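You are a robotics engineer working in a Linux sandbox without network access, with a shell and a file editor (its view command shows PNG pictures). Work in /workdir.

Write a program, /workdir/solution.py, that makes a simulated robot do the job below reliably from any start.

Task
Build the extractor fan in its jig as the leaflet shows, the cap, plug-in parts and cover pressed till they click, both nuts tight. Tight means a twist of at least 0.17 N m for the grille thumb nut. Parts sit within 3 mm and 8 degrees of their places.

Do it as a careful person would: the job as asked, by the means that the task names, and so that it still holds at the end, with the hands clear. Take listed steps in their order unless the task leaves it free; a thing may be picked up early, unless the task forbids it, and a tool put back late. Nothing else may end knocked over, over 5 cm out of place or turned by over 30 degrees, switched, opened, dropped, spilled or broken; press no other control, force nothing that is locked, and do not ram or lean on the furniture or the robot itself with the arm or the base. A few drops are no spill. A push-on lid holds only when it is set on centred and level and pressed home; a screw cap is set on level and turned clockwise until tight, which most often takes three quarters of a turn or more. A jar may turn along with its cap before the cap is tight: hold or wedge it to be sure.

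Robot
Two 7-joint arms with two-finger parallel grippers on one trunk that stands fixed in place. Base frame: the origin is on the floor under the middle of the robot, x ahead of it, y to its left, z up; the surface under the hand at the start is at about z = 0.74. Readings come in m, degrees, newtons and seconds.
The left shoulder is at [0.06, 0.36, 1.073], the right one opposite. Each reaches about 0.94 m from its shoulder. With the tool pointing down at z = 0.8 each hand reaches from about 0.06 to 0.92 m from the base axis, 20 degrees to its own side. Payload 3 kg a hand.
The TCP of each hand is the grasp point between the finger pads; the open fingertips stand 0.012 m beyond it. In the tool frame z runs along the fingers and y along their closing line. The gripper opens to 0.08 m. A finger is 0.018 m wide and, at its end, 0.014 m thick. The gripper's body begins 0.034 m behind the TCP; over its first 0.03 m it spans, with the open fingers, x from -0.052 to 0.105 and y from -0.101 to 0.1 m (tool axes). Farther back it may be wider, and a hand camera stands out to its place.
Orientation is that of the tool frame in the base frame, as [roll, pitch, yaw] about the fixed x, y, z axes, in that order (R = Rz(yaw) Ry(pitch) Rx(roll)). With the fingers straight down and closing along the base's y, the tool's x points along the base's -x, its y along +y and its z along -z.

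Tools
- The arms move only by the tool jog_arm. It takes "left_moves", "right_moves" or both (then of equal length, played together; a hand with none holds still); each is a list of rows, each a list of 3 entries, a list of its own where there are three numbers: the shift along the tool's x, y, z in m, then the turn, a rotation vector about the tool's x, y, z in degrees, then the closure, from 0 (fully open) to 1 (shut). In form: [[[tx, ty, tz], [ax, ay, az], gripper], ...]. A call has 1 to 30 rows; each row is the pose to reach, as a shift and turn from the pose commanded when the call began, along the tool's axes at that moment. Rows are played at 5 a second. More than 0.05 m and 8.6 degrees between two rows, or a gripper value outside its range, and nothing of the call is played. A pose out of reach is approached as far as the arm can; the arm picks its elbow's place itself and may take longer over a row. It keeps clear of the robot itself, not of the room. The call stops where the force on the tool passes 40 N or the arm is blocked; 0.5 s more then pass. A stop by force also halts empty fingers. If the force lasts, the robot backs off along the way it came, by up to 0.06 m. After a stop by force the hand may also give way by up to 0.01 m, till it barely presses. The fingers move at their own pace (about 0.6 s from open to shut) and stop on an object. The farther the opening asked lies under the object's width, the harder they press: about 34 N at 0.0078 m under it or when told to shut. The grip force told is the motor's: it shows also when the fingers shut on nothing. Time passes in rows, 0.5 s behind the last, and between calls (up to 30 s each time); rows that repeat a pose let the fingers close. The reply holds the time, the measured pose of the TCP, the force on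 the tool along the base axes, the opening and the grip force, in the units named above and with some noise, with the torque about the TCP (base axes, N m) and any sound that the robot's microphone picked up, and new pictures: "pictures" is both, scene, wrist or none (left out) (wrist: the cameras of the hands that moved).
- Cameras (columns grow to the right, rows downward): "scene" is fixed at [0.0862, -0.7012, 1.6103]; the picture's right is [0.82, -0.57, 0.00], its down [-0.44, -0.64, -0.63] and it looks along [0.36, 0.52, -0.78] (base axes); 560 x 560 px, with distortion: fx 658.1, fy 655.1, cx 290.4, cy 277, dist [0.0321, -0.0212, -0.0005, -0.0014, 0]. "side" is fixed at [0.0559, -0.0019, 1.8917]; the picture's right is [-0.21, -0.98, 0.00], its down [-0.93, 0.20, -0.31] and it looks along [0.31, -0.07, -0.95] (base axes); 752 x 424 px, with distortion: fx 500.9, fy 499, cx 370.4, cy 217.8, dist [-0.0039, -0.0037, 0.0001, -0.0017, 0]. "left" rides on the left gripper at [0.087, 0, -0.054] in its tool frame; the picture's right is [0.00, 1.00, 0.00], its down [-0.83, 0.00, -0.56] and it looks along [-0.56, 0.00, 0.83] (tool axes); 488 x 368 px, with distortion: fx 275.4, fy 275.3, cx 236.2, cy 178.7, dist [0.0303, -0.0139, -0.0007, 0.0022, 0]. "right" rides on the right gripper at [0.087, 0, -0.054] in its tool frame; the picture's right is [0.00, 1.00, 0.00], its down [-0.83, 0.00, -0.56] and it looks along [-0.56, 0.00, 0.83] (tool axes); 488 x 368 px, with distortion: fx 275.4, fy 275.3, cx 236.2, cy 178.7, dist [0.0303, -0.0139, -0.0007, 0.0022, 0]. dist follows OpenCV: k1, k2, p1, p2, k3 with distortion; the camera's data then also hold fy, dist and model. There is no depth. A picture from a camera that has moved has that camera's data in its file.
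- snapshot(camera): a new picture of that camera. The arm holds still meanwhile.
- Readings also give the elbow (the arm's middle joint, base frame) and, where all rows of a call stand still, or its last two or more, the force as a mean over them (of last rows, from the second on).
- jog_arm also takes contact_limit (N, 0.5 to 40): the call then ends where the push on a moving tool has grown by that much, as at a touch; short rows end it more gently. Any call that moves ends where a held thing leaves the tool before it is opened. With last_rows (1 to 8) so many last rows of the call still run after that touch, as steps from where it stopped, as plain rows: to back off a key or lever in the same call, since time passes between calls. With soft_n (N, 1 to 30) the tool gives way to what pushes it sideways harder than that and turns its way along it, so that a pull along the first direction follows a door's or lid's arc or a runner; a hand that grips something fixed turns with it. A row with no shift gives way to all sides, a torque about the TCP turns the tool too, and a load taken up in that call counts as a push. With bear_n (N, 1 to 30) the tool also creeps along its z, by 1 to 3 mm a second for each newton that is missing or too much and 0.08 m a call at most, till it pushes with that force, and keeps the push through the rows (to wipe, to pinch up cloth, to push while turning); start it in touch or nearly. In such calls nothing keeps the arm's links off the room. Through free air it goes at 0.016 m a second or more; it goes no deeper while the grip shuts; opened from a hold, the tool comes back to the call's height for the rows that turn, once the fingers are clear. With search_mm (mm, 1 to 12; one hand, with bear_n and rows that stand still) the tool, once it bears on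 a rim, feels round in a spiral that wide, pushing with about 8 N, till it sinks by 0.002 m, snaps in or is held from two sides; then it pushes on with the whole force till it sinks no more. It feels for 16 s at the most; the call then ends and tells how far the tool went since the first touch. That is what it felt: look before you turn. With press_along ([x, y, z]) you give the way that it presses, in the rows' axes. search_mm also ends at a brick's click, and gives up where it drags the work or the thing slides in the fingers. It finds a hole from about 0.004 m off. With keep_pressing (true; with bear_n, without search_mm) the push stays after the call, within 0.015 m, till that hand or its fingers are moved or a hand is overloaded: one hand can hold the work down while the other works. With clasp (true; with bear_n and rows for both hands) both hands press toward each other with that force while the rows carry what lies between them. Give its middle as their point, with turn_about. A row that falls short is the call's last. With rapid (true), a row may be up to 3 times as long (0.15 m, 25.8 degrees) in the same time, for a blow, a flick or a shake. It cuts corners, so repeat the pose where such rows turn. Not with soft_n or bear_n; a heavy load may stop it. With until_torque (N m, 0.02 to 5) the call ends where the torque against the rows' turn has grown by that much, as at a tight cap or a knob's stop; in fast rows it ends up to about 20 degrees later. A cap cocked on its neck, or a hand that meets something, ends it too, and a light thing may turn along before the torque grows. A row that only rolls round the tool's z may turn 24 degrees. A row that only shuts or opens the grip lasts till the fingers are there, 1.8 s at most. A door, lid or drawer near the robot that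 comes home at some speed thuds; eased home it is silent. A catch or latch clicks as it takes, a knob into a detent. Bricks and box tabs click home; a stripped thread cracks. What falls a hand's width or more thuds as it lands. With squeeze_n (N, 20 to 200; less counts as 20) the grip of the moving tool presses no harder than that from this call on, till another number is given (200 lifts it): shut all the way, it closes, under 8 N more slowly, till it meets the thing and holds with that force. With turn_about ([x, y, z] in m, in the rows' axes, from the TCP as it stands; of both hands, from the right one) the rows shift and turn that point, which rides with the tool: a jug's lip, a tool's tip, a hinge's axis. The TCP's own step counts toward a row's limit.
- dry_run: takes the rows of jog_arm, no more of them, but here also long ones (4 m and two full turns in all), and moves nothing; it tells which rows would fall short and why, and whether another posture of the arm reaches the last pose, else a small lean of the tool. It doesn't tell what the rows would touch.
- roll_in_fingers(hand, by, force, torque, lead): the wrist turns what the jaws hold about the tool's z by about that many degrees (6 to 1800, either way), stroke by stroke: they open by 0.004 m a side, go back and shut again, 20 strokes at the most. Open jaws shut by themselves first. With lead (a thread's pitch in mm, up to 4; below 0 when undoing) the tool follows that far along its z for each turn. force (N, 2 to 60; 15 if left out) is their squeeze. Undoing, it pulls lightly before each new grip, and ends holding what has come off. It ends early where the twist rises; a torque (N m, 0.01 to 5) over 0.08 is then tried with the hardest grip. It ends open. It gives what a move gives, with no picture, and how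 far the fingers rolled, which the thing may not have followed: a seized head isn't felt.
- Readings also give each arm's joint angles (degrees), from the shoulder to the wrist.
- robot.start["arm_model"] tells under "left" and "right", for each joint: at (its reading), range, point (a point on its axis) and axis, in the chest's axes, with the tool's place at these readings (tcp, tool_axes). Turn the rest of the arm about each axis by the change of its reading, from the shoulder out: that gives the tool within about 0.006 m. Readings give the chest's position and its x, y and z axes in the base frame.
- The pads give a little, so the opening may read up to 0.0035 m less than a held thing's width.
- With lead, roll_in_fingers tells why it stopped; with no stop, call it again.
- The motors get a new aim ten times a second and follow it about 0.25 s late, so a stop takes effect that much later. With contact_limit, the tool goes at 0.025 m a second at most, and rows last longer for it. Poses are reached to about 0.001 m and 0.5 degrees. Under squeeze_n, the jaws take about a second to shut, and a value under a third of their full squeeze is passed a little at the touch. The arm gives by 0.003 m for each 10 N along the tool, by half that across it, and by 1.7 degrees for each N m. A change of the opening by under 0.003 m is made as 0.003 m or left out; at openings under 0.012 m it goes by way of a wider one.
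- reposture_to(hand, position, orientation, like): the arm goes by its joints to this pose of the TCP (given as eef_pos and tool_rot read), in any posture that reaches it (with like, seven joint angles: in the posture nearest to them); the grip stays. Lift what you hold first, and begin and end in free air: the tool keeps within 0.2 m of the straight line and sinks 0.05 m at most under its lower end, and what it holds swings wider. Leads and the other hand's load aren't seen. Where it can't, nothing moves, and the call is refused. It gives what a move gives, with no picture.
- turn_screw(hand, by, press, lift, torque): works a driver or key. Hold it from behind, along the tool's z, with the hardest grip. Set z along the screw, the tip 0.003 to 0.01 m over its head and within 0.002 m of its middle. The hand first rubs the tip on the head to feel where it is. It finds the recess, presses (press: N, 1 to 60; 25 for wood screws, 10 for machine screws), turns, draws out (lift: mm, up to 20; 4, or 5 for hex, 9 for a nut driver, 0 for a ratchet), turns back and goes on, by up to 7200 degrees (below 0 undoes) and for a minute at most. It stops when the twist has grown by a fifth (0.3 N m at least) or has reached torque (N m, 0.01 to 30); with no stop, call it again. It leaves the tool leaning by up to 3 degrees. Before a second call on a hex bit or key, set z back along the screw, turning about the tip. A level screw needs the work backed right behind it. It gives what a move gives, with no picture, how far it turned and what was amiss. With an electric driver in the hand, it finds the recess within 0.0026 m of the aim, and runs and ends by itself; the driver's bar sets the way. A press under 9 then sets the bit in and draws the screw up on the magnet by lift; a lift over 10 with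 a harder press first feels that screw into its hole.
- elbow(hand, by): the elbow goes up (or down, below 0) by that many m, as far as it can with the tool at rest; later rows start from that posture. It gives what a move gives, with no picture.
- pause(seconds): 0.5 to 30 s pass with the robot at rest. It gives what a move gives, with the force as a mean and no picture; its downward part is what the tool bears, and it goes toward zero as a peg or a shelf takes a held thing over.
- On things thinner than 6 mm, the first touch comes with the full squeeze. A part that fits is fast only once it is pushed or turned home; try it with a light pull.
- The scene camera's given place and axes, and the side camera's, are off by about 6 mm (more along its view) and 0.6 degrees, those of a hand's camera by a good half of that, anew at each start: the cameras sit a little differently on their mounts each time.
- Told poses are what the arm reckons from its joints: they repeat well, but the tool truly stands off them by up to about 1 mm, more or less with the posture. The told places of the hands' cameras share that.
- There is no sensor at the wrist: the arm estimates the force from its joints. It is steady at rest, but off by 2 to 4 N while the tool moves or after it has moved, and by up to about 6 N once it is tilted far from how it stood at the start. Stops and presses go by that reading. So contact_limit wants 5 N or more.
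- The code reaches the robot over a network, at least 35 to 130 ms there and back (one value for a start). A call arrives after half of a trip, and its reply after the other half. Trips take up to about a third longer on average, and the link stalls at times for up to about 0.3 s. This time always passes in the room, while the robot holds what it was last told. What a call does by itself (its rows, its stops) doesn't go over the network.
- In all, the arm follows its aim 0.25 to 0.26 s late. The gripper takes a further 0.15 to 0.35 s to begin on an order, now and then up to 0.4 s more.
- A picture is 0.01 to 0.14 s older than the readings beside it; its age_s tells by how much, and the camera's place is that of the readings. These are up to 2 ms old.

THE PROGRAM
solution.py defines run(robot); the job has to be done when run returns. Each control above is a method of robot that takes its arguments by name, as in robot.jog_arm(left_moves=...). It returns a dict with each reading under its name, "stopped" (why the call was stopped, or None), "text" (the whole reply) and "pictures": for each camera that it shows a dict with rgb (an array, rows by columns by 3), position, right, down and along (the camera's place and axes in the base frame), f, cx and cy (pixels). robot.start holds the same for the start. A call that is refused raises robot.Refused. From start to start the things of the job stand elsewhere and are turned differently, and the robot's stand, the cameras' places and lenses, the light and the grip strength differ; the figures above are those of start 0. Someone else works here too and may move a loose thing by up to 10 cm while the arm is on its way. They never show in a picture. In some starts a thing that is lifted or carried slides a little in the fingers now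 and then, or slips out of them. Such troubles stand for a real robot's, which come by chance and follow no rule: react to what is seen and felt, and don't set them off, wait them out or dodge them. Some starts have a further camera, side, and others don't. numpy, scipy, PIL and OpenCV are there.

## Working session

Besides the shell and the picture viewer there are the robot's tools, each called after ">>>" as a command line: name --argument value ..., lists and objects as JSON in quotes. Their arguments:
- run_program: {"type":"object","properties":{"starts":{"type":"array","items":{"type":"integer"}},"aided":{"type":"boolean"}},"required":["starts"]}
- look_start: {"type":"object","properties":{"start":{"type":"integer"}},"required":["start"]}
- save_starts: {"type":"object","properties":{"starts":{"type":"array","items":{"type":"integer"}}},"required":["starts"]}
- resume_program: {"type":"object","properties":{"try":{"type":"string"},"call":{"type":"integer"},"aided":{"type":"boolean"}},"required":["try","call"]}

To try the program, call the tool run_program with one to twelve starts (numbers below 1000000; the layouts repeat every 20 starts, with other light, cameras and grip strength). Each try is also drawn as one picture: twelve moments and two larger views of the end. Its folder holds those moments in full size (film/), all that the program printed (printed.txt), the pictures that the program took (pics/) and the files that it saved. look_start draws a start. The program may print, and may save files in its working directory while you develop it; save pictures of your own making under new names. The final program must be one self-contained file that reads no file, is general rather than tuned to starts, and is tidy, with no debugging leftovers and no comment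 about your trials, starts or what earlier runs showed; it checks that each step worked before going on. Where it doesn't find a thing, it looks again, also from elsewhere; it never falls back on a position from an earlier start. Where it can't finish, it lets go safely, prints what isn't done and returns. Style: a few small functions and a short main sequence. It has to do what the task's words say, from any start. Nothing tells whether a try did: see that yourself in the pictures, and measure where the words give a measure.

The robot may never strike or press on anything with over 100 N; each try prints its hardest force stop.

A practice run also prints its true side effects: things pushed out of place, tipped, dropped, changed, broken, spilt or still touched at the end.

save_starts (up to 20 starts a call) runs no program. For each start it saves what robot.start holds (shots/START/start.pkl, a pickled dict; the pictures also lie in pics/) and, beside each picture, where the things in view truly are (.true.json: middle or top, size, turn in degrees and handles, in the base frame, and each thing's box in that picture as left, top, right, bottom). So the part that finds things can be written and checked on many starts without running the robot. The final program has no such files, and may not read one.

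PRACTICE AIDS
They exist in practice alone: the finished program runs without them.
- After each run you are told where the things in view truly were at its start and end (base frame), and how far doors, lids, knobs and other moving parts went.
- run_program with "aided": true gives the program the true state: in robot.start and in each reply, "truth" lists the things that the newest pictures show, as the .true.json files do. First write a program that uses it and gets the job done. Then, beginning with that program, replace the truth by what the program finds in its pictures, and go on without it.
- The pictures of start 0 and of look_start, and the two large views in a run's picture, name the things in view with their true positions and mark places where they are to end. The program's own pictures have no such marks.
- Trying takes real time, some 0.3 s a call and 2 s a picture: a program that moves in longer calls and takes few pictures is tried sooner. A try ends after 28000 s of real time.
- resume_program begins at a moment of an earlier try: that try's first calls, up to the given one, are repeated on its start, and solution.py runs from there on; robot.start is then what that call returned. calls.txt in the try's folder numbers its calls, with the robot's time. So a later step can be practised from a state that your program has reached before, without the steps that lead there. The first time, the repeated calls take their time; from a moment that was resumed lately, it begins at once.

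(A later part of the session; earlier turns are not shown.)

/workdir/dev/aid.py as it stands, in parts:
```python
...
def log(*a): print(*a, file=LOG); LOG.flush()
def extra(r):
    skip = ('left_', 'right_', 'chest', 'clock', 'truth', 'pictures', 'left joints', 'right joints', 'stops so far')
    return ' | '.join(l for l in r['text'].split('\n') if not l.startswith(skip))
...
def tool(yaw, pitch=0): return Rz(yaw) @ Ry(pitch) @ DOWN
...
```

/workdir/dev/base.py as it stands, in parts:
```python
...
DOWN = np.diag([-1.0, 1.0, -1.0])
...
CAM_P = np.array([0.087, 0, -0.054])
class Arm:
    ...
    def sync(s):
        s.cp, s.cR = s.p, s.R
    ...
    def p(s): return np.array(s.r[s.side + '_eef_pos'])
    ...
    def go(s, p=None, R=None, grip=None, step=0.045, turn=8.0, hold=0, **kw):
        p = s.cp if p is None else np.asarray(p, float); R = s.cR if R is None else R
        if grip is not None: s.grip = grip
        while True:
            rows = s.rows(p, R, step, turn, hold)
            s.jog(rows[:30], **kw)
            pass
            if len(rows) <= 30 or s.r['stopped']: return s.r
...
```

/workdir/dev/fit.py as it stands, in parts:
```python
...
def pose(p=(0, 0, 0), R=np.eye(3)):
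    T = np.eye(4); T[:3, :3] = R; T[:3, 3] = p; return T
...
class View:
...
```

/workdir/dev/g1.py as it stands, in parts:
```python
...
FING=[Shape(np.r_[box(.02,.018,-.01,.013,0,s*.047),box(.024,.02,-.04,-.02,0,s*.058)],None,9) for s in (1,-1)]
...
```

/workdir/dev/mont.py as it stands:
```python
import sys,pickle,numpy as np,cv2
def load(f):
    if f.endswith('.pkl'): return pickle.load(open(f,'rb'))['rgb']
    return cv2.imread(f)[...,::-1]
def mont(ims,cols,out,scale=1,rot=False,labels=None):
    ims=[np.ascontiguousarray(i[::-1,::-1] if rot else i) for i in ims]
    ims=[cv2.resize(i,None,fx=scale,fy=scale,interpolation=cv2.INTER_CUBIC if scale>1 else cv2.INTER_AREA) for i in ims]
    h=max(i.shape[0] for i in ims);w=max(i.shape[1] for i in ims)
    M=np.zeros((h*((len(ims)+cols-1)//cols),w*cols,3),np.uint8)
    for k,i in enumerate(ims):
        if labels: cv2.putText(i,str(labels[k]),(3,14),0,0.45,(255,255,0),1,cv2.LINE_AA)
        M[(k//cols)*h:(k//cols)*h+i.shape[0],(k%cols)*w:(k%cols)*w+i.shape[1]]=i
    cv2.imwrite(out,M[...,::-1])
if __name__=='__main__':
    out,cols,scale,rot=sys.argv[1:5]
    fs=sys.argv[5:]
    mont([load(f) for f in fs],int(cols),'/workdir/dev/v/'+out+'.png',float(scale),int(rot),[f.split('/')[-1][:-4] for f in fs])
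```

View /workdir/dev/v/a.png

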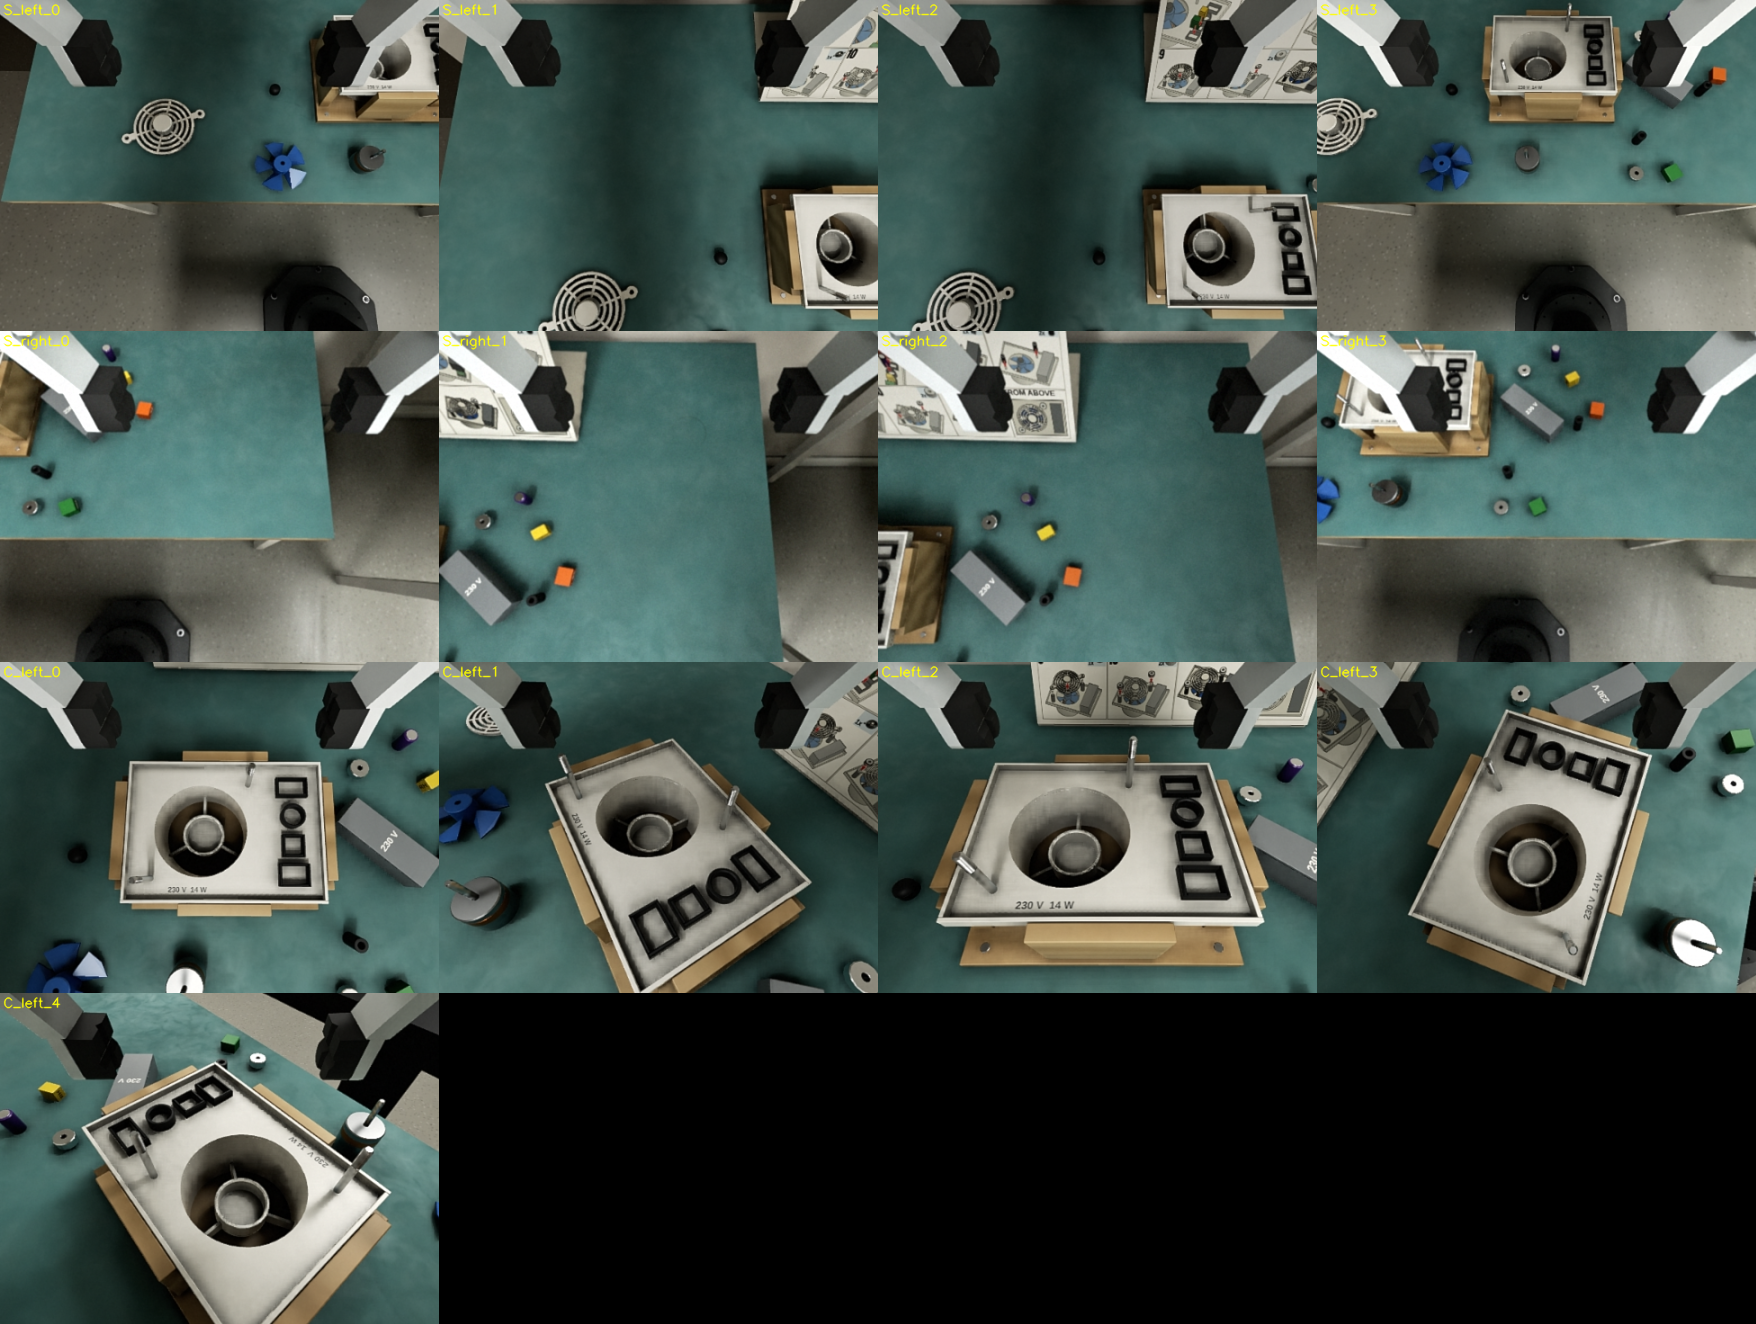

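```bash
cd /workdir; cat > dev/e12.py <<'EOF'
def shot(a, cam, yaw, pitch, name):
    R = tool(yaw, pitch); p = np.array(cam) - R @ CAM_P
    a.sync(); a.go(p, R, hold=1, step=0.049, turn=8.5)
    r = a.robot.snapshot(camera=a.side)
    pickle.dump(dict(r['pictures'][a.side], tcp=a.p, R=a.R, width=a.width, side=a.side, truth=r['truth']), open(name + '.pkl', 'wb'))
    log(name, np.round((a.p - p) * 1000, 1), a.r[a.side + '_joint angles'], extra(a.r))
def run(robot):
    R_ = Arm(robot, 'right'); L_ = Arm(robot, 'left')
    H = np.array([t for t in robot.start['truth'] if t['name'] == 'fan housing'][0]['centre']); H[2] = 0.815
    L_.go([0.35, 0.55, 1.12], DOWN)
    for a, s in ((R_, -1), (L_, 1)):
        for k, (x, y, yaw) in enumerate(((0.36, 0.10, 0), (0.36, 0.38, 0), (0.56, 0.46, 90), (0.78, 0.38, 179), (0.78, 0.10, 179))):
            shot(a, [x, s * y, 1.15], -s * yaw, 18, 'S_%s_%d' % (a.side, k))
        for k, (d, yaw, pitch) in enumerate(((0.22, 170, 30), (0.2, 135, 0), (0.2, 90, -15), (0.2, 45, 0), (0.2, 0, 0), (0.2, -50, 0))):
            R = tool(-s * yaw, pitch)
            shot(a, H - R @ np.array([-0.56, 0, 0.83]) * d, -s * yaw, pitch, 'C_%s_%d' % (a.side, k))
        a.go([*a.p[:2], 1.1], DOWN); a.go([0.35, 0.55 * s, 1.12], DOWN)
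EOF
cat dev/base.py dev/aid.py dev/e12.py > solution.py
```

```text
(no output)
```

>>> run_program --starts '[0,21,22,23,24,25,26,27,28,29]' --aided true

```text
start 0: the program ran to its end; ended at 70 s after 49 calls; force stops 0; side effects: none; picture: runs/016_start0/film.png
truly, at the start (base frame, m): fan motor middle [0.355, 0.134, 0.775], turned 116.0 degrees; fan impeller middle [0.375, 0.336, 0.753], turned -141.0 degrees; capacitor middle [0.632, -0.143, 0.753], turned -119.0 degrees; grille spacer middle [0.303, -0.117, 0.755], turned -3.0 degrees; grille spacer middle [0.57, -0.196, 0.755], turned 55.0 degrees; fan grille middle [0.556, 0.337, 0.749], turned -54.0 degrees; shaft cap middle [0.341, 0.199, 0.747], turned 57.0 degrees; timer module middle [0.652, -0.037, 0.748], turned 90.0 degrees; damp sensor middle [0.37, -0.089, 0.748], turned -136.0 degrees; terminal block middle [0.437, -0.427, 0.747], turned 168.0 degrees; wiring cover middle [0.609, -0.407, 0.756], turned 69.0 degrees; grille thumb nut middle [0.482, -0.241, 0.747], turned -77.0 degrees; grille thumb nut middle [0.339, -0.185, 0.747], turned 18.0 degrees; fan housing middle [0.495, -0.05, 0.807], turned -90.0 degrees; extractor fan leaflet middle [0.799, -0.172, 0.873], turned -90.0 degrees
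truly, at the end (base frame, m): fan motor middle [0.355, 0.134, 0.775], turned 116.0 degrees; fan impeller middle [0.375, 0.336, 0.753], turned -141.0 degrees; capacitor middle [0.632, -0.143, 0.753], turned -119.0 degrees; grille spacer middle [0.303, -0.117, 0.755], turned -3.0 degrees; grille spacer middle [0.57, -0.196, 0.755], turned 55.0 degrees; fan grille middle [0.556, 0.337, 0.749], turned -54.0 degrees; shaft cap middle [0.341, 0.199, 0.747], turned 57.0 degrees; timer module middle [0.652, -0.037, 0.748], turned 90.0 degrees; damp sensor middle [0.37, -0.089, 0.748], turned -136.0 degrees; terminal block middle [0.437, -0.427, 0.747], turned 168.0 degrees; wiring cover middle [0.609, -0.407, 0.756], turned 69.0 degrees; grille thumb nut middle [0.482, -0.241, 0.747], turned -77.0 degrees; grille thumb nut middle [0.339, -0.185, 0.747], turned 18.0 degrees

start 21: the program ran to its end; ended at 67 s after 49 calls; force stops 0; side effects: none; picture: runs/016_start21/film.png
truly, at the start (base frame, m): fan motor middle [0.448, 0.178, 0.775], turned 66.0 degrees; fan impeller middle [0.514, 0.332, 0.753], turned -25.0 degrees; capacitor middle [0.52, -0.308, 0.753], turned 145.0 degrees; grille spacer middle [0.399, -0.235, 0.755], turned -48.0 degrees; grille spacer middle [0.551, -0.237, 0.755], turned -151.0 degrees; fan grille middle [0.772, 0.249, 0.749], turned 28.0 degrees; shaft cap middle [0.581, 0.216, 0.747], turned -22.0 degrees; timer module middle [0.403, 0.055, 0.748], turned -4.0 degrees; damp sensor middle [0.723, -0.296, 0.748], turned 66.0 degrees; terminal block middle [0.595, -0.257, 0.747], turned 62.0 degrees; wiring cover middle [0.739, -0.013, 0.756], turned -160.0 degrees; grille thumb nut middle [0.433, -0.096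, 0.747], turned -106.0 degrees; grille thumb nut middle [0.611, -0.203, 0.747], turned -39.0 degrees; fan housing middle [0.595, -0.05, 0.807], turned -90.0 degrees; extractor fan leaflet middle [0.917, -0.106, 0.873], turned -96.0 degrees
truly, at the end (base frame, m): fan motor middle [0.448, 0.178, 0.775], turned 66.0 degrees; fan impeller middle [0.514, 0.332, 0.753], turned -25.0 degrees; capacitor middle [0.52, -0.308, 0.753], turned 145.0 degrees; grille spacer middle [0.399, -0.235, 0.755], turned -48.0 degrees; grille spacer middle [0.551, -0.237, 0.755], turned -151.0 degrees; fan grille middle [0.772, 0.249, 0.749], turned 28.0 degrees; timer module middle [0.403, 0.055, 0.748], turned -4.0 degrees; damp sensor middle [0.723, -0.296, 0.748], turned 66.0 degrees; terminal block middle [0.595, -0.257, 0.747], turned 62.0 degrees; wiring cover middle [0.739, -0.013, 0.756], turned -160.0 degrees; grille thumb nut middle [0.433, -0.096, 0.747], turned -106.0 degrees; grille thumb nut middle [0.611, -0.203, 0.747], turned -39.0 degrees

start 22: the program ran to its end; ended at 65 s after 49 calls; force stops 0; side effects: none; picture: runs/016_start22/film.png
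truly, at the start (base frame, m): fan motor middle [0.339, 0.156, 0.775], turned -42.0 degrees; fan impeller middle [0.355, 0.336, 0.753], turned -21.0 degrees; capacitor middle [0.452, -0.122, 0.753], turned 130.0 degrees; grille spacer middle [0.378, -0.091, 0.755], turned -44.0 degrees; grille spacer middle [0.447, -0.33, 0.755], turned -22.0 degrees; fan grille middle [0.501, 0.284, 0.749], turned -175.0 degrees; shaft cap middle [0.682, -0.057, 0.747], turned -164.0 degrees; timer module middle [0.299, -0.262, 0.748], turned 79.0 degrees; damp sensor middle [0.409, -0.166, 0.748], turned 107.0 degrees; terminal block middle [0.353, 0.056, 0.747], turned -30.0 degrees; wiring cover middle [0.615, -0.157, 0.756], turned -10.0 degrees; grille thumb nut middle [0.527, -0.113, 0.747], turned -5.0 degrees; grille thumb nut middle [0.327, -0.176, 0.747], turned 168.0 degrees; fan housing middle [0.495, 0.05, 0.807], turned -90.0 degrees; extractor fan leaflet middle [0.829, 0.083, 0.873], turned -90.0 degrees
truly, at the end (base frame, m): fan motor middle [0.339, 0.156, 0.775], turned -42.0 degrees; fan impeller middle [0.355, 0.336, 0.753], turned -21.0 degrees; capacitor middle [0.452, -0.122, 0.753], turned 130.0 degrees; grille spacer middle [0.378, -0.091, 0.755], turned -44.0 degrees; grille spacer middle [0.447, -0.33, 0.755], turned -22.0 degrees; fan grille middle [0.501, 0.284, 0.749], turned -175.0 degrees; shaft cap middle [0.682, -0.057, 0.747], turned -164.0 degrees; timer module middle [0.299, -0.262, 0.748], turned 79.0 degrees; damp sensor middle [0.409, -0.166, 0.748], turned 107.0 degrees; terminal block middle [0.353, 0.056, 0.747], turned -30.0 degrees; wiring cover middle [0.615, -0.157, 0.756], turned -10.0 degrees; grille thumb nut middle [0.527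, -0.113, 0.747], turned -5.0 degrees; grille thumb nut middle [0.327, -0.176, 0.747], turned 168.0 degrees

start 23: the program ran to its end; ended at 65 s after 49 calls; force stops 0; side effects: none; picture: runs/016_start23/film.png
truly, at the start (base frame, m): fan motor middle [0.321, -0.015, 0.775], turned 95.0 degrees; fan impeller middle [0.294, 0.433, 0.753], turned 19.0 degrees; capacitor middle [0.557, -0.041, 0.753], turned 53.0 degrees; grille spacer middle [0.302, 0.088, 0.755], turned 26.0 degrees; grille spacer middle [0.274, 0.041, 0.755], turned 104.0 degrees; fan grille middle [0.53, 0.386, 0.749], turned -99.0 degrees; shaft cap middle [0.586, 0.188, 0.747], turned 42.0 degrees; timer module middle [0.374, -0.177, 0.748], turned 136.0 degrees; damp sensor middle [0.431, -0.243, 0.748], turned 73.0 degrees; terminal block middle [0.512, -0.056, 0.747], turned 61.0 degrees; wiring cover middle [0.483, -0.152, 0.756], turned -98.0 degrees; grille thumb nut middle [0.394, -0.084, 0.747], turned 98.0 degrees; grille thumb nut middle [0.62, 0.019, 0.747], turned 100.0 degrees; extractor fan leaflet middle [0.757, -0.003, 0.873], turned -88.0 degrees; fan housing middle [0.445, 0.1, 0.807], turned -90.0 degrees
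truly, at the end (base frame, m): fan motor middle [0.321, -0.015, 0.775], turned 95.0 degrees; fan impeller middle [0.294, 0.433, 0.753], turned 19.0 degrees; capacitor middle [0.557, -0.041, 0.753], turned 53.0 degrees; grille spacer middle [0.302, 0.088, 0.755], turned 26.0 degrees; grille spacer middle [0.274, 0.041, 0.755], turned 104.0 degrees; fan grille middle [0.53, 0.386, 0.749], turned -99.0 degrees; shaft cap middle [0.586, 0.188, 0.747], turned 42.0 degrees; timer module middle [0.374, -0.177, 0.748], turned 136.0 degrees; damp sensor middle [0.431, -0.243, 0.748], turned 73.0 degrees; terminal block middle [0.512, -0.056, 0.747], turned 61.0 degrees; wiring cover middle [0.483, -0.152, 0.756], turned -98.0 degrees; grille thumb nut middle [0.394, -0.084, 0.747], turned 98.0 degrees; grille thumb nut middle [0.62, 0.019, 0.747], turned 100.0 degrees

start 24: the program ran to its end; ended at 69 s after 49 calls; force stops 0; side effects: none; picture: runs/016_start24/film.png
truly, at the start (base frame, m): fan motor middle [0.48, 0.142, 0.775], turned 40.0 degrees; fan impeller middle [0.472, 0.285, 0.753], turned 157.0 degrees; capacitor middle [0.778, -0.139, 0.753], turned 149.0 degrees; grille spacer middle [0.62, -0.18, 0.755], turned -180.0 degrees; grille spacer middle [0.522, -0.053, 0.755], turned -108.0 degrees; fan grille middle [0.548, 0.494, 0.749], turned -114.0 degrees; shaft cap middle [0.623, 0.289, 0.747], turned -159.0 degrees; timer module middle [0.46, -0.107, 0.748], turned 26.0 degrees; damp sensor middle [0.722, -0.172, 0.748], turned -60.0 degrees; terminal block middle [0.653, -0.218, 0.747], turned -10.0 degrees; wiring cover middle [0.64, -0.094, 0.756], turned -40.0 degrees; grille thumb nut middle [0.739, -0.077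, 0.747], turned -10.0 degrees; grille thumb nut middle [0.459, -0.044, 0.747], turned 29.0 degrees; fan housing middle [0.645, 0.1, 0.807], turned -90.0 degrees
truly, at the end (base frame, m): fan motor middle [0.48, 0.142, 0.775], turned 40.0 degrees; fan impeller middle [0.472, 0.285, 0.753], turned 157.0 degrees; capacitor middle [0.778, -0.139, 0.753], turned 149.0 degrees; grille spacer middle [0.62, -0.18, 0.755], turned -180.0 degrees; grille spacer middle [0.522, -0.053, 0.755], turned -108.0 degrees; fan grille middle [0.548, 0.494, 0.749], turned -114.0 degrees; shaft cap middle [0.623, 0.289, 0.747], turned -159.0 degrees; timer module middle [0.46, -0.107, 0.748], turned 26.0 degrees; damp sensor middle [0.722, -0.172, 0.748], turned -60.0 degrees; terminal block middle [0.653, -0.218, 0.747], turned -10.0 degrees; wiring cover middle [0.64, -0.094, 0.756], turned -40.0 degrees; grille thumb nut middle [0.739, -0.077, 0.747], turned -10.0 degrees; grille thumb nut middle [0.459, -0.044, 0.747], turned 29.0 degrees

start 25: the program ran to its end; ended at 64 s after 49 calls; force stops 0; side effects: none; picture: runs/016_start25/film.png
truly, at the start (base frame, m): fan motor middle [0.347, 0.196, 0.775], turned 166.0 degrees; fan impeller middle [0.543, 0.338, 0.753], turned -30.0 degrees; capacitor middle [0.335, -0.047, 0.753], turned -106.0 degrees; grille spacer middle [0.513, -0.201, 0.755], turned -70.0 degrees; grille spacer middle [0.662, -0.031, 0.755], turned 10.0 degrees; fan grille middle [0.715, 0.358, 0.749], turned 10.0 degrees; shaft cap middle [0.484, 0.244, 0.747], turned 167.0 degrees; timer module middle [0.363, 0.025, 0.748], turned 13.0 degrees; damp sensor middle [0.404, -0.364, 0.748], turned 58.0 degrees; terminal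 block middle [0.56, -0.258, 0.747], turned 83.0 degrees; wiring cover middle [0.513, -0.379, 0.756], turned 168.0 degrees; grille thumb nut middle [0.367, -0.096, 0.747], turned -145.0 degrees; grille thumb nut middle [0.44, -0.14, 0.747], turned 137.0 degrees; fan housing middle [0.495, 0.05, 0.807], turned -90.0 degrees; extractor fan leaflet middle [0.802, -0.023, 0.873], turned -91.0 degrees
truly, at the end (base frame, m): fan motor middle [0.347, 0.196, 0.775], turned 166.0 degrees; fan impeller middle [0.543, 0.338, 0.753], turned -30.0 degrees; capacitor middle [0.335, -0.047, 0.753], turned -106.0 degrees; grille spacer middle [0.513, -0.201, 0.755], turned -70.0 degrees; grille spacer middle [0.662, -0.031, 0.755], turned 10.0 degrees; fan grille middle [0.715, 0.358, 0.749], turned 10.0 degrees; shaft cap middle [0.484, 0.244, 0.747], turned 167.0 degrees; timer module middle [0.363, 0.025, 0.748], turned 13.0 degrees; damp sensor middle [0.404, -0.364, 0.748], turned 58.0 degrees; terminal block middle [0.56, -0.258, 0.747], turned 83.0 degrees; wiring cover middle [0.513, -0.379, 0.756], turned 168.0 degrees; grille thumb nut middle [0.367, -0.096, 0.747], turned -145.0 degrees; grille thumb nut middle [0.44, -0.14, 0.747], turned 137.0 degrees

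start 26: the program ran to its end; ended at 65 s after 49 calls; force stops 0; side effects: none; picture: runs/016_start26/film.png
truly, at the start (base frame, m): fan motor middle [0.493, 0.297, 0.775], turned -128.0 degrees; fan impeller middle [0.653, 0.394, 0.753], turned -7.0 degrees; capacitor middle [0.743, 0.029, 0.753], turned 154.0 degrees; grille spacer middle [0.467, 0.101, 0.755], turned 128.0 degrees; grille spacer middle [0.381, -0.234, 0.755], turned -85.0 degrees; fan grille middle [0.711, 0.191, 0.749], turned 97.0 degrees; shaft cap middle [0.416, 0.097, 0.747], turned -91.0 degrees; timer module middle [0.572, -0.356, 0.748], turned 3.0 degrees; damp sensor middle [0.524, 0.192, 0.748], turned 89.0 degrees; terminal block middle [0.447, -0.075, 0.747], turned 61.0 degrees; wiring cover middle [0.787, -0.307, 0.756], turned 8.0 degrees; grille thumb nut middle [0.725, -0.157, 0.747], turned 144.0 degrees; grille thumb nut middle [0.44, -0.415, 0.747], turned -140.0 degrees; fan housing middle [0.595, 0.0, 0.807], turned -90.0 degrees
truly, at the end (base frame, m): fan motor middle [0.493, 0.297, 0.775], turned -128.0 degrees; fan impeller middle [0.653, 0.394, 0.753], turned -7.0 degrees; capacitor middle [0.743, 0.029, 0.753], turned 154.0 degrees; grille spacer middle [0.467, 0.101, 0.755], turned 128.0 degrees; grille spacer middle [0.381, -0.234, 0.755], turned -85.0 degrees; fan grille middle [0.711, 0.191, 0.749], turned 97.0 degrees; shaft cap middle [0.416, 0.097, 0.747], turned -91.0 degrees; timer module middle [0.572, -0.356, 0.748], turned 3.0 degrees; damp sensor middle [0.524, 0.192, 0.748], turned 89.0 degrees; terminal block middle [0.447, -0.075, 0.747], turned 61.0 degrees; wiring cover middle [0.787, -0.307, 0.756], turned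 8.0 degrees; grille thumb nut middle [0.725, -0.157, 0.747], turned 144.0 degrees; grille thumb nut middle [0.44, -0.415, 0.747], turned -140.0 degrees

start 27: the program ran to its end; ended at 72 s after 49 calls; force stops 0; side effects: none; picture: runs/016_start27/film.png
truly, at the start (base frame, m): fan motor middle [0.277, -0.027, 0.775], turned -48.0 degrees; fan impeller middle [0.344, 0.371, 0.753], turned -151.0 degrees; capacitor middle [0.302, -0.339, 0.753], turned -113.0 degrees; grille spacer middle [0.351, -0.059, 0.755], turned -90.0 degrees; grille spacer middle [0.347, -0.165, 0.755], turned 38.0 degrees; fan grille middle [0.509, 0.313, 0.749], turned -88.0 degrees; shaft cap middle [0.289, 0.203, 0.747], turned -171.0 degrees; timer module middle [0.315, 0.053, 0.748], turned -45.0 degrees; damp sensor middle [0.583, -0.392, 0.748], turned -20.0 degrees; terminal block middle [0.393, -0.155, 0.747], turned 10.0 degrees; wiring cover middle [0.588, -0.152, 0.756], turned 64.0 degrees; grille thumb nut middle [0.314, -0.234, 0.747], turned 48.0 degrees; grille thumb nut middle [0.516, -0.281, 0.747], turned -37.0 degrees; extractor fan leaflet middle [0.762, 0.131, 0.873], turned -95.0 degrees; fan housing middle [0.495, 0.05, 0.807], turned -90.0 degrees
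truly, at the end (base frame, m): fan motor middle [0.277, -0.027, 0.775], turned -48.0 degrees; fan impeller middle [0.344, 0.371, 0.753], turned -151.0 degrees; capacitor middle [0.302, -0.339, 0.753], turned -113.0 degrees; grille spacer middle [0.351, -0.059, 0.755], turned -90.0 degrees; grille spacer middle [0.347, -0.165, 0.755], turned 38.0 degrees; fan grille middle [0.509, 0.313, 0.749], turned -88.0 degrees; shaft cap middle [0.289, 0.203, 0.747], turned -171.0 degrees; timer module middle [0.315, 0.053, 0.748], turned -45.0 degrees; damp sensor middle [0.583, -0.392, 0.748], turned -20.0 degrees; terminal block middle [0.393, -0.155, 0.747], turned 10.0 degrees; wiring cover middle [0.588, -0.152, 0.756], turned 64.0 degrees; grille thumb nut middle [0.314, -0.234, 0.747], turned 48.0 degrees; grille thumb nut middle [0.516, -0.281, 0.747], turned -37.0 degrees

start 28: the program ran to its end; ended at 64 s after 49 calls; force stops 0; side effects: none; picture: runs/016_start28/film.png
truly, at the start (base frame, m): fan motor middle [0.545, 0.227, 0.775], turned 18.0 degrees; fan impeller middle [0.325, 0.222, 0.753], turned 45.0 degrees; capacitor middle [0.511, -0.156, 0.753], turned -58.0 degrees; grille spacer middle [0.36, -0.332, 0.755], turned 58.0 degrees; grille spacer middle [0.329, 0.015, 0.755], turned 17.0 degrees; fan grille middle [0.412, 0.409, 0.749], turned -2.0 degrees; shaft cap middle [0.456, 0.22, 0.747], turned -117.0 degrees; timer module middle [0.509, -0.344, 0.748], turned -157.0 degrees; damp sensor middle [0.304, -0.261, 0.748], turned -169.0 degrees; terminal block middle [0.339, 0.104, 0.747], turned 137.0 degrees; wiring cover middle [0.63, -0.031, 0.756], turned 11.0 degrees; grille thumb nut middle [0.299,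 -0.023, 0.747], turned 173.0 degrees; grille thumb nut middle [0.326, -0.082, 0.747], turned 164.0 degrees; fan housing middle [0.495, 0.05, 0.807], turned -90.0 degrees; extractor fan leaflet middle [0.811, 0.079, 0.873], turned -82.0 degrees
truly, at the end (base frame, m): fan motor middle [0.545, 0.227, 0.775], turned 18.0 degrees; fan impeller middle [0.325, 0.222, 0.753], turned 45.0 degrees; capacitor middle [0.511, -0.156, 0.753], turned -58.0 degrees; grille spacer middle [0.36, -0.332, 0.755], turned 58.0 degrees; grille spacer middle [0.329, 0.015, 0.755], turned 17.0 degrees; fan grille middle [0.412, 0.409, 0.749], turned -2.0 degrees; shaft cap middle [0.456, 0.22, 0.747], turned -117.0 degrees; timer module middle [0.509, -0.344, 0.748], turned -157.0 degrees; damp sensor middle [0.304, -0.261, 0.748], turned -169.0 degrees; terminal block middle [0.339, 0.104, 0.747], turned 137.0 degrees; wiring cover middle [0.63, -0.031, 0.756], turned 11.0 degrees; grille thumb nut middle [0.299, -0.023, 0.747], turned 173.0 degrees; grille thumb nut middle [0.326, -0.082, 0.747], turned 164.0 degrees

start 29: the program ran to its end; ended at 64 s after 49 calls; force stops 0; side effects: none; picture: runs/016_start29/film.png
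truly, at the start (base frame, m): fan motor middle [0.397, 0.22, 0.775], turned 67.0 degrees; fan impeller middle [0.452, 0.118, 0.753], turned 171.0 degrees; capacitor middle [0.569, -0.192, 0.753], turned 17.0 degrees; grille spacer middle [0.569, -0.283, 0.755], turned 48.0 degrees; grille spacer middle [0.507, -0.382, 0.755], turned -70.0 degrees; fan grille middle [0.524, 0.314, 0.749], turned -48.0 degrees; shaft cap middle [0.726, -0.095, 0.747], turned 61.0 degrees; timer module middle [0.787, -0.413, 0.748], turned -169.0 degrees; damp sensor middle [0.711, -0.317, 0.748], turned -140.0 degrees; terminal block middle [0.42, 0.004, 0.747], turned -25.0 degrees; wiring cover middle [0.517, -0.267, 0.756], turned -4.0 degrees; grille thumb nut middle [0.463, -0.166, 0.747], turned 121.0 degrees; grille thumb nut middle [0.429, -0.351, 0.747], turned -158.0 degrees; fan housing middle [0.595, -0.05, 0.807], turned -90.0 degrees
truly, at the end (base frame, m): fan motor middle [0.397, 0.22, 0.775], turned 67.0 degrees; fan impeller middle [0.452, 0.118, 0.753], turned 171.0 degrees; capacitor middle [0.569, -0.192, 0.753], turned 17.0 degrees; grille spacer middle [0.569, -0.283, 0.755], turned 48.0 degrees; grille spacer middle [0.507, -0.382, 0.755], turned -70.0 degrees; fan grille middle [0.524, 0.314, 0.749], turned -48.0 degrees; shaft cap middle [0.726, -0.095, 0.747], turned 61.0 degrees; timer module middle [0.787, -0.413, 0.748], turned -169.0 degrees; damp sensor middle [0.711, -0.317, 0.748], turned -140.0 degrees; terminal block middle [0.42, 0.004, 0.747], turned -25.0 degrees; wiring cover middle [0.517, -0.267, 0.756], turned -4.0 degrees; grille thumb nut middle [0.463, -0.166, 0.747], turned 121.0 degrees; grille thumb nut middle [0.429, -0.351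, 0.747], turned -158.0 degrees
```

```bash
cd /workdir; grep -h reach runs/016*/log.txt | cut -c1-200 | head; cat runs/016_start24/log.txt | cut -c1-150; python3 dev/mont.py a 5 0.75 0 runs/016_start23/S_*.pkl runs/016_start26/S_*.pkl
```

```text
S_right_0 [-0.6  0.3  0.7] [18.8, -8.2, 12.2, 125.4, 11.0, 78.1, 27.1] 
S_right_1 [ 0.8 -0.6 -0.1] [3.9, -20.1, -6.2, 137.2, -2.6, 81.0, -0.6] 
S_right_2 [ 0.8  0.6 -0.5] [10.8, -7.1, -8.6, 127.3, -21.7, 62.6, -77.3] 
S_right_3 [-0.3  0.3  1. ] [6.3, 9.8, -8.3, 111.4, 2.5, 40.8, -182.2] 
S_right_4 [-1.6  0.8  0.1] [25.5, 18.9, -2.6, 98.0, -8.8, 46.9, -151.0] 
C_right_0 [0.  0.2 0.3] [51.7, 31.7, -9.9, 99.0, -33.2, 35.7, -101.1] 
C_right_1 [ 0.8 -0.7  0.2] [36.0, 44.8, 0.3, 72.8, -0.3, 62.4, -98.6] 
C_right_2 [ 0.2 -0.5 -0.6] [34.2, 34.7, -1.7, 94.3, 19.3, 44.5, -70.0] 
C_right_3 [-0.6  0.3 -0.1] [49.6, 39.6, -15.0, 83.3, 11.1, 58.4, -13.2] 
C_right_4 [ 0.2  0.4 -0.2] [56.8, 42.5, -23.3, 80.7, 18.0, 60.7, 30.1] 
C_right_5 [ 0.5 -0.2  0.2] [60.3, 48.0, -29.7, 73.6, 24.2, 64.5, 78.6] 
S_left_0 [ 0.1  1.4 -0.9] [10.1, -8.5, 20.4, 125.6, 12.0, 78.2, 25.8] 
S_left_1 [-0.5 -0.3  1. ] [-3.5, -20.4, 0.9, 137.5, -0.6, 81.0, -2.6] 
S_left_2 [-0.5  0.4 -0.3] [3.5, -7.3, -1.7, 127.5, -20.5, 62.3, -78.0] 
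S_left_3 [ 0.3 -0.1  0. ] [-0.4, 9.8, -1.4, 111.5, 0.7, 40.4, -181.4] 
S_left_4 [ 0.  -0.5 -0.4] [17.3, 19.4, 6.6, 97.3, -13.0, 47.8, -148.3] 
C_left_0 [ 0.3  0.3 -0.6] [29.9, 14.5, -4.7, 126.1, -48.9, 21.2, -101.0] 
C_left_1 [ 0.1 -0.3  0.3] [18.5, 26.6, 3.8, 103.6, -2.0, 49.8, -112.2] 
C_left_2 [-0.4  0.3  0.5] [13.3, 21.7, 3.8, 114.4, 19.9, 41.3, -87.7] 
C_left_3 [ 0.3 -0.3 -0.2] [30.9, 21.8, -8.2, 111.6, 3.9, 47.0, -24.3] 
C_left_4 [-0.5 -0.2 -0.4] [40.2, 22.4, -16.3, 111.6, 8.5, 47.1, 19.4] 
C_left_5 [ 0.6  0.1 -0.2] [46.9, 26.0, -22.7, 107.2, 12.9, 49.3, 67.6] 
```

View /workdir/dev/v/a.png

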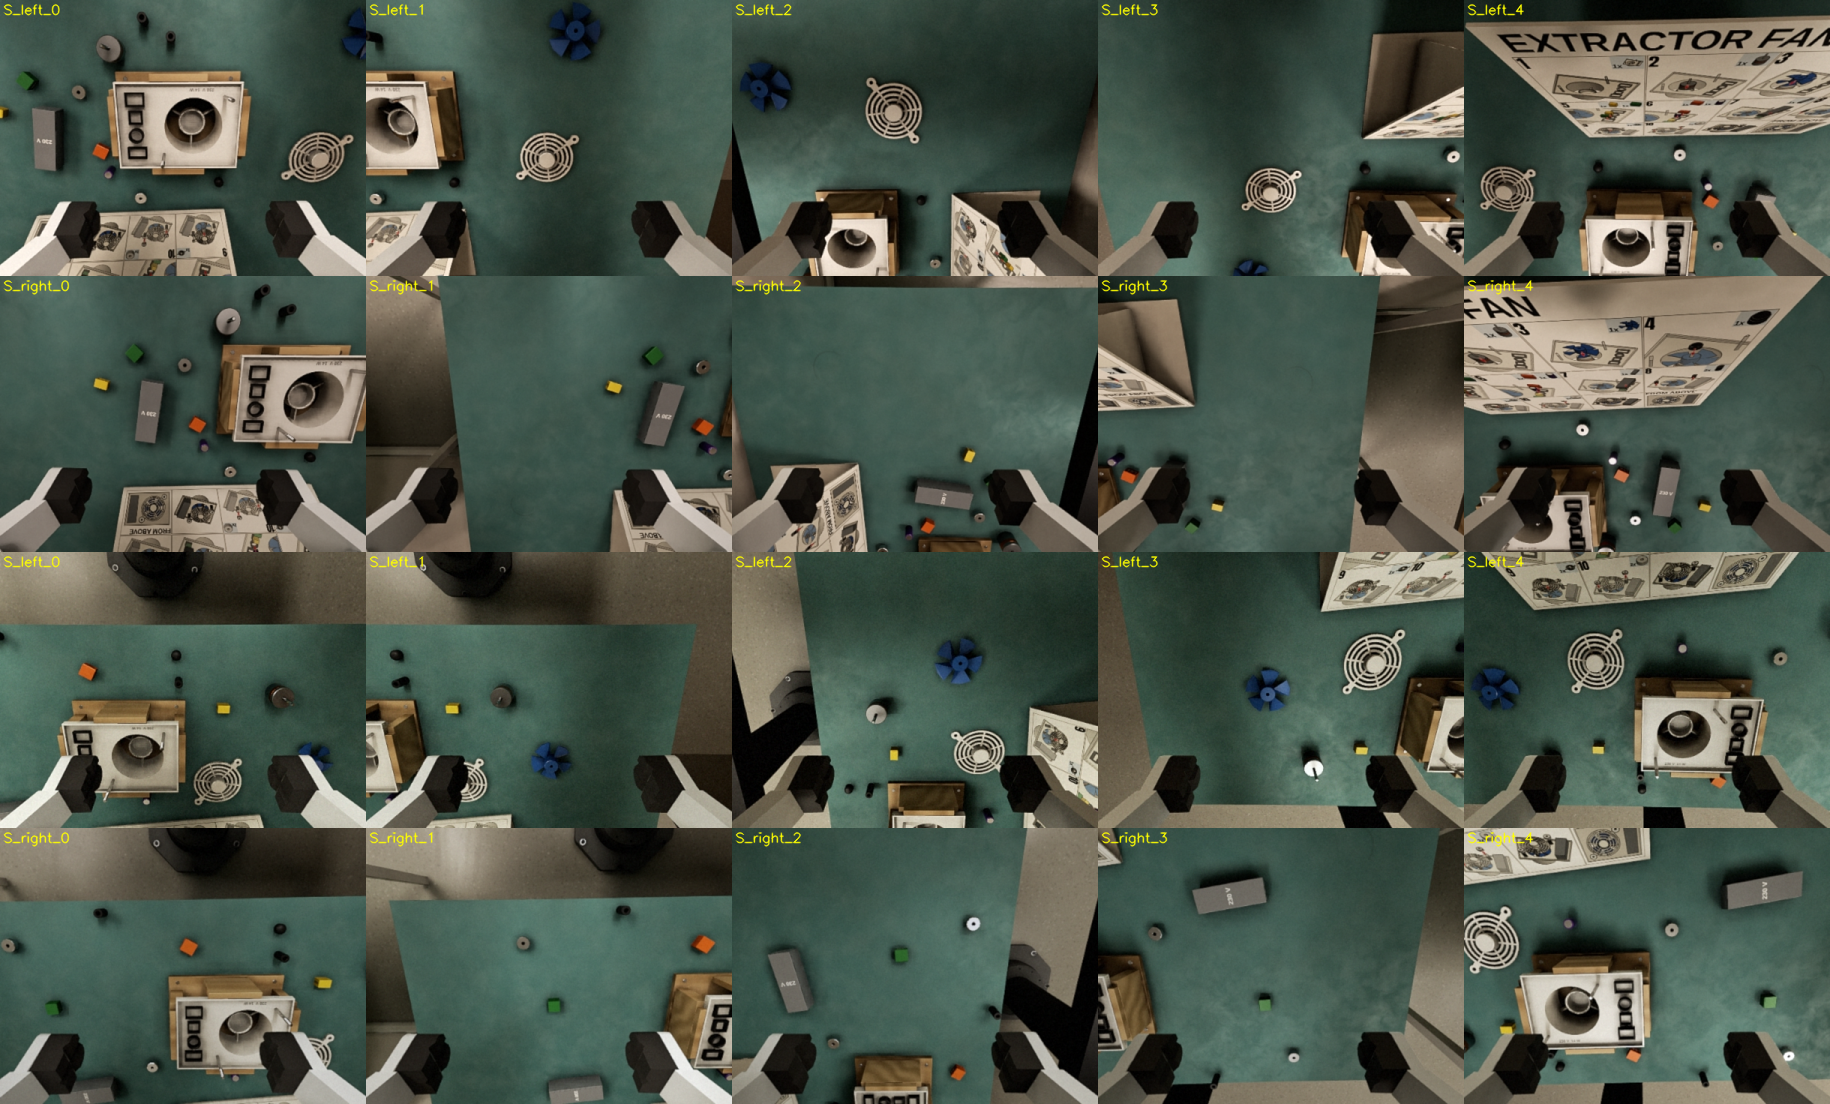

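```bash
cd /workdir/dev; cat > s1.py <<'EOF'
import pickle,glob,numpy as np,cv2,sys
from mont import mont
def chroma(rgb, blur=0.8):
    L=np.log(cv2.GaussianBlur(rgb.astype('f4'),(0,0),blur)+4)
    return np.dstack([L[...,0]-L[...,1],L[...,2]-L[...,1],L[...,1]])
if __name__=='__main__':
    ims=[]
    for st,n in ((23,'left_4'),(23,'right_4'),(26,'right_4'),(0,'right_0'),(27,'left_0'),(25,'right_4')):
        p=pickle.load(open(f'../runs/016_start{st}/S_{n}.pkl','rb')); C=chroma(p['rgb'])
        m=(C[...,0]<-.2)&(np.abs(C[...,1])<.3); t=np.median(C[m],0); print(st,n,t,np.exp(t[2]))
        D=C-t
        ims+= [p['rgb'], np.clip(np.dstack([D[...,0]*300+80,D[...,0]*0+80,D[...,1]*300+80]),0,255).astype('u1')]
    mont(ims,4,'v/a.png',0.9)
    import matplotlib; matplotlib.use('Agg')
EOF
python3 s1.py
```

```text
23 left_4 [-0.2813158  -0.13047886  4.28211   ] 72.39304
23 right_4 [-0.2632928  -0.11301088  4.397233  ] 81.22581
26 right_4 [-0.3155079  -0.11451626  4.590766  ] 98.56989
0 right_0 [-0.40472686 -0.08347797  4.306616  ] 74.188995
27 left_0 [-0.3636942  -0.14775157  4.442991  ] 85.02887
25 right_4 [-0.29696465 -0.11422968  4.4858346 ] 88.75099Traceback (most recent call last):
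  File "/workdir/dev/s1.py", line 14, in <module>
    import matplotlib; matplotlib.use('Agg')
    ^^^^^^^^^^^^^^^^^
ModuleNotFoundError: No module named 'matplotlib'
```

View /workdir/dev/v/a.png

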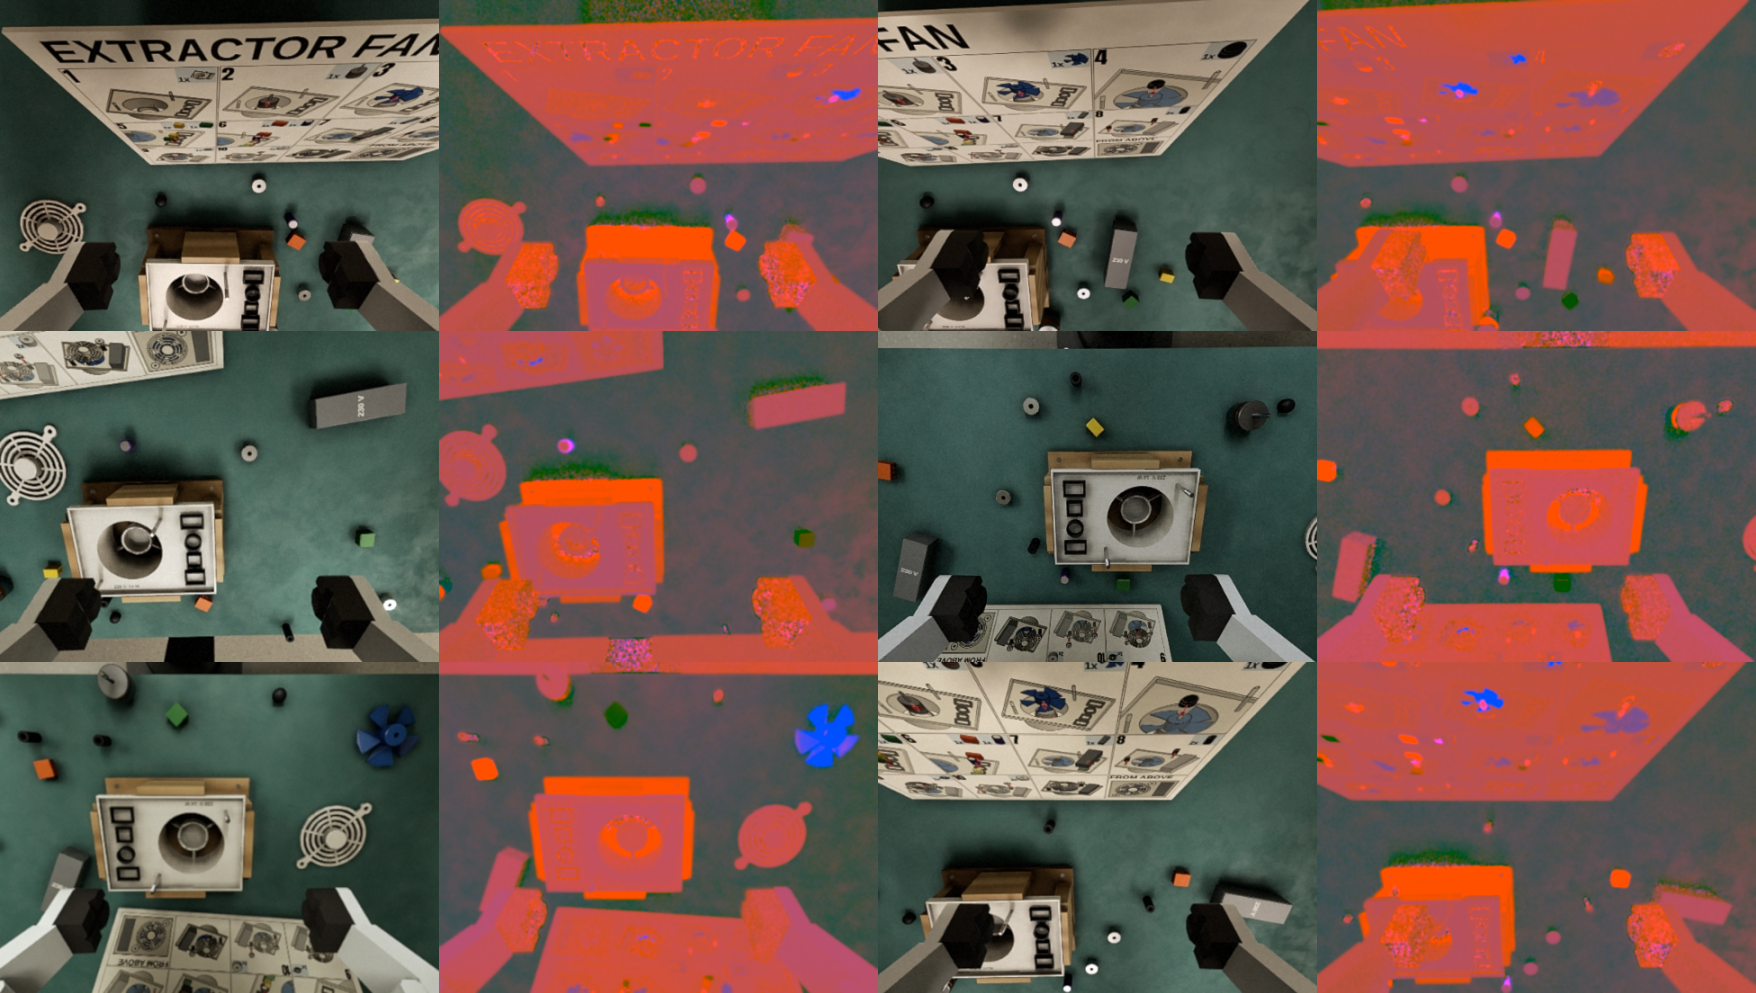

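```bash
cd /workdir/dev; cat > s2.py <<'EOF'
import pickle,glob,numpy as np,cv2,sys,re
from fit import *
from g1 import FING, moved
from mont import mont
def load(st,pat='S_*',run='016'):
    V=[]
    for f in sorted(glob.glob(f'../runs/{run}_start{st}/{pat}.pkl')):
        p=pickle.load(open(f,'rb')); v=View(p); v.tool=pose(p['tcp'],p['R']); v.side=p['side']; v.name=f; V.append(v)
    return V
def truth(V):
    T={}
    for v in V:
        for t in v.pic['truth']: T[(t['name'],tuple(np.round(t['centre'],2)))]=t
    return list(T.values())
def solid(v):
    r,g,b=np.moveaxis(v.img,2,0)
    t=(g-r>.15*g+3)&(np.abs(b/(g+1)-.88)<.15)
    tr,tb=np.median(r[t]/g[t]),np.median(b[t]/g[t])
    a=(r-g*(1+tr)/2+3.0)/(2+.04*g)
    c=(np.abs(b-g*tb)-.2*g-3)/(2+.04*g)
    return np.clip(.5+np.maximum(a,c)/2,0,1)
if __name__=='__main__':
    ims=[]
    for st,n in ((23,'left_4'),(23,'right_4'),(26,'right_4'),(0,'right_0'),(27,'left_0'),(25,'right_4'),(21,'right_0'),(22,'right_0'),(24,'right_0'),(28,'right_0'),(29,'right_4'),(0,'left_4')):
        v=load(st,'S_'+n)[0]
        ims+= [np.dstack([solid(v)*255]*3).astype('u1')]
    mont(ims,4,'v/a.png',0.9)
EOF
python3 s2.py
```

```text
(no output)
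```

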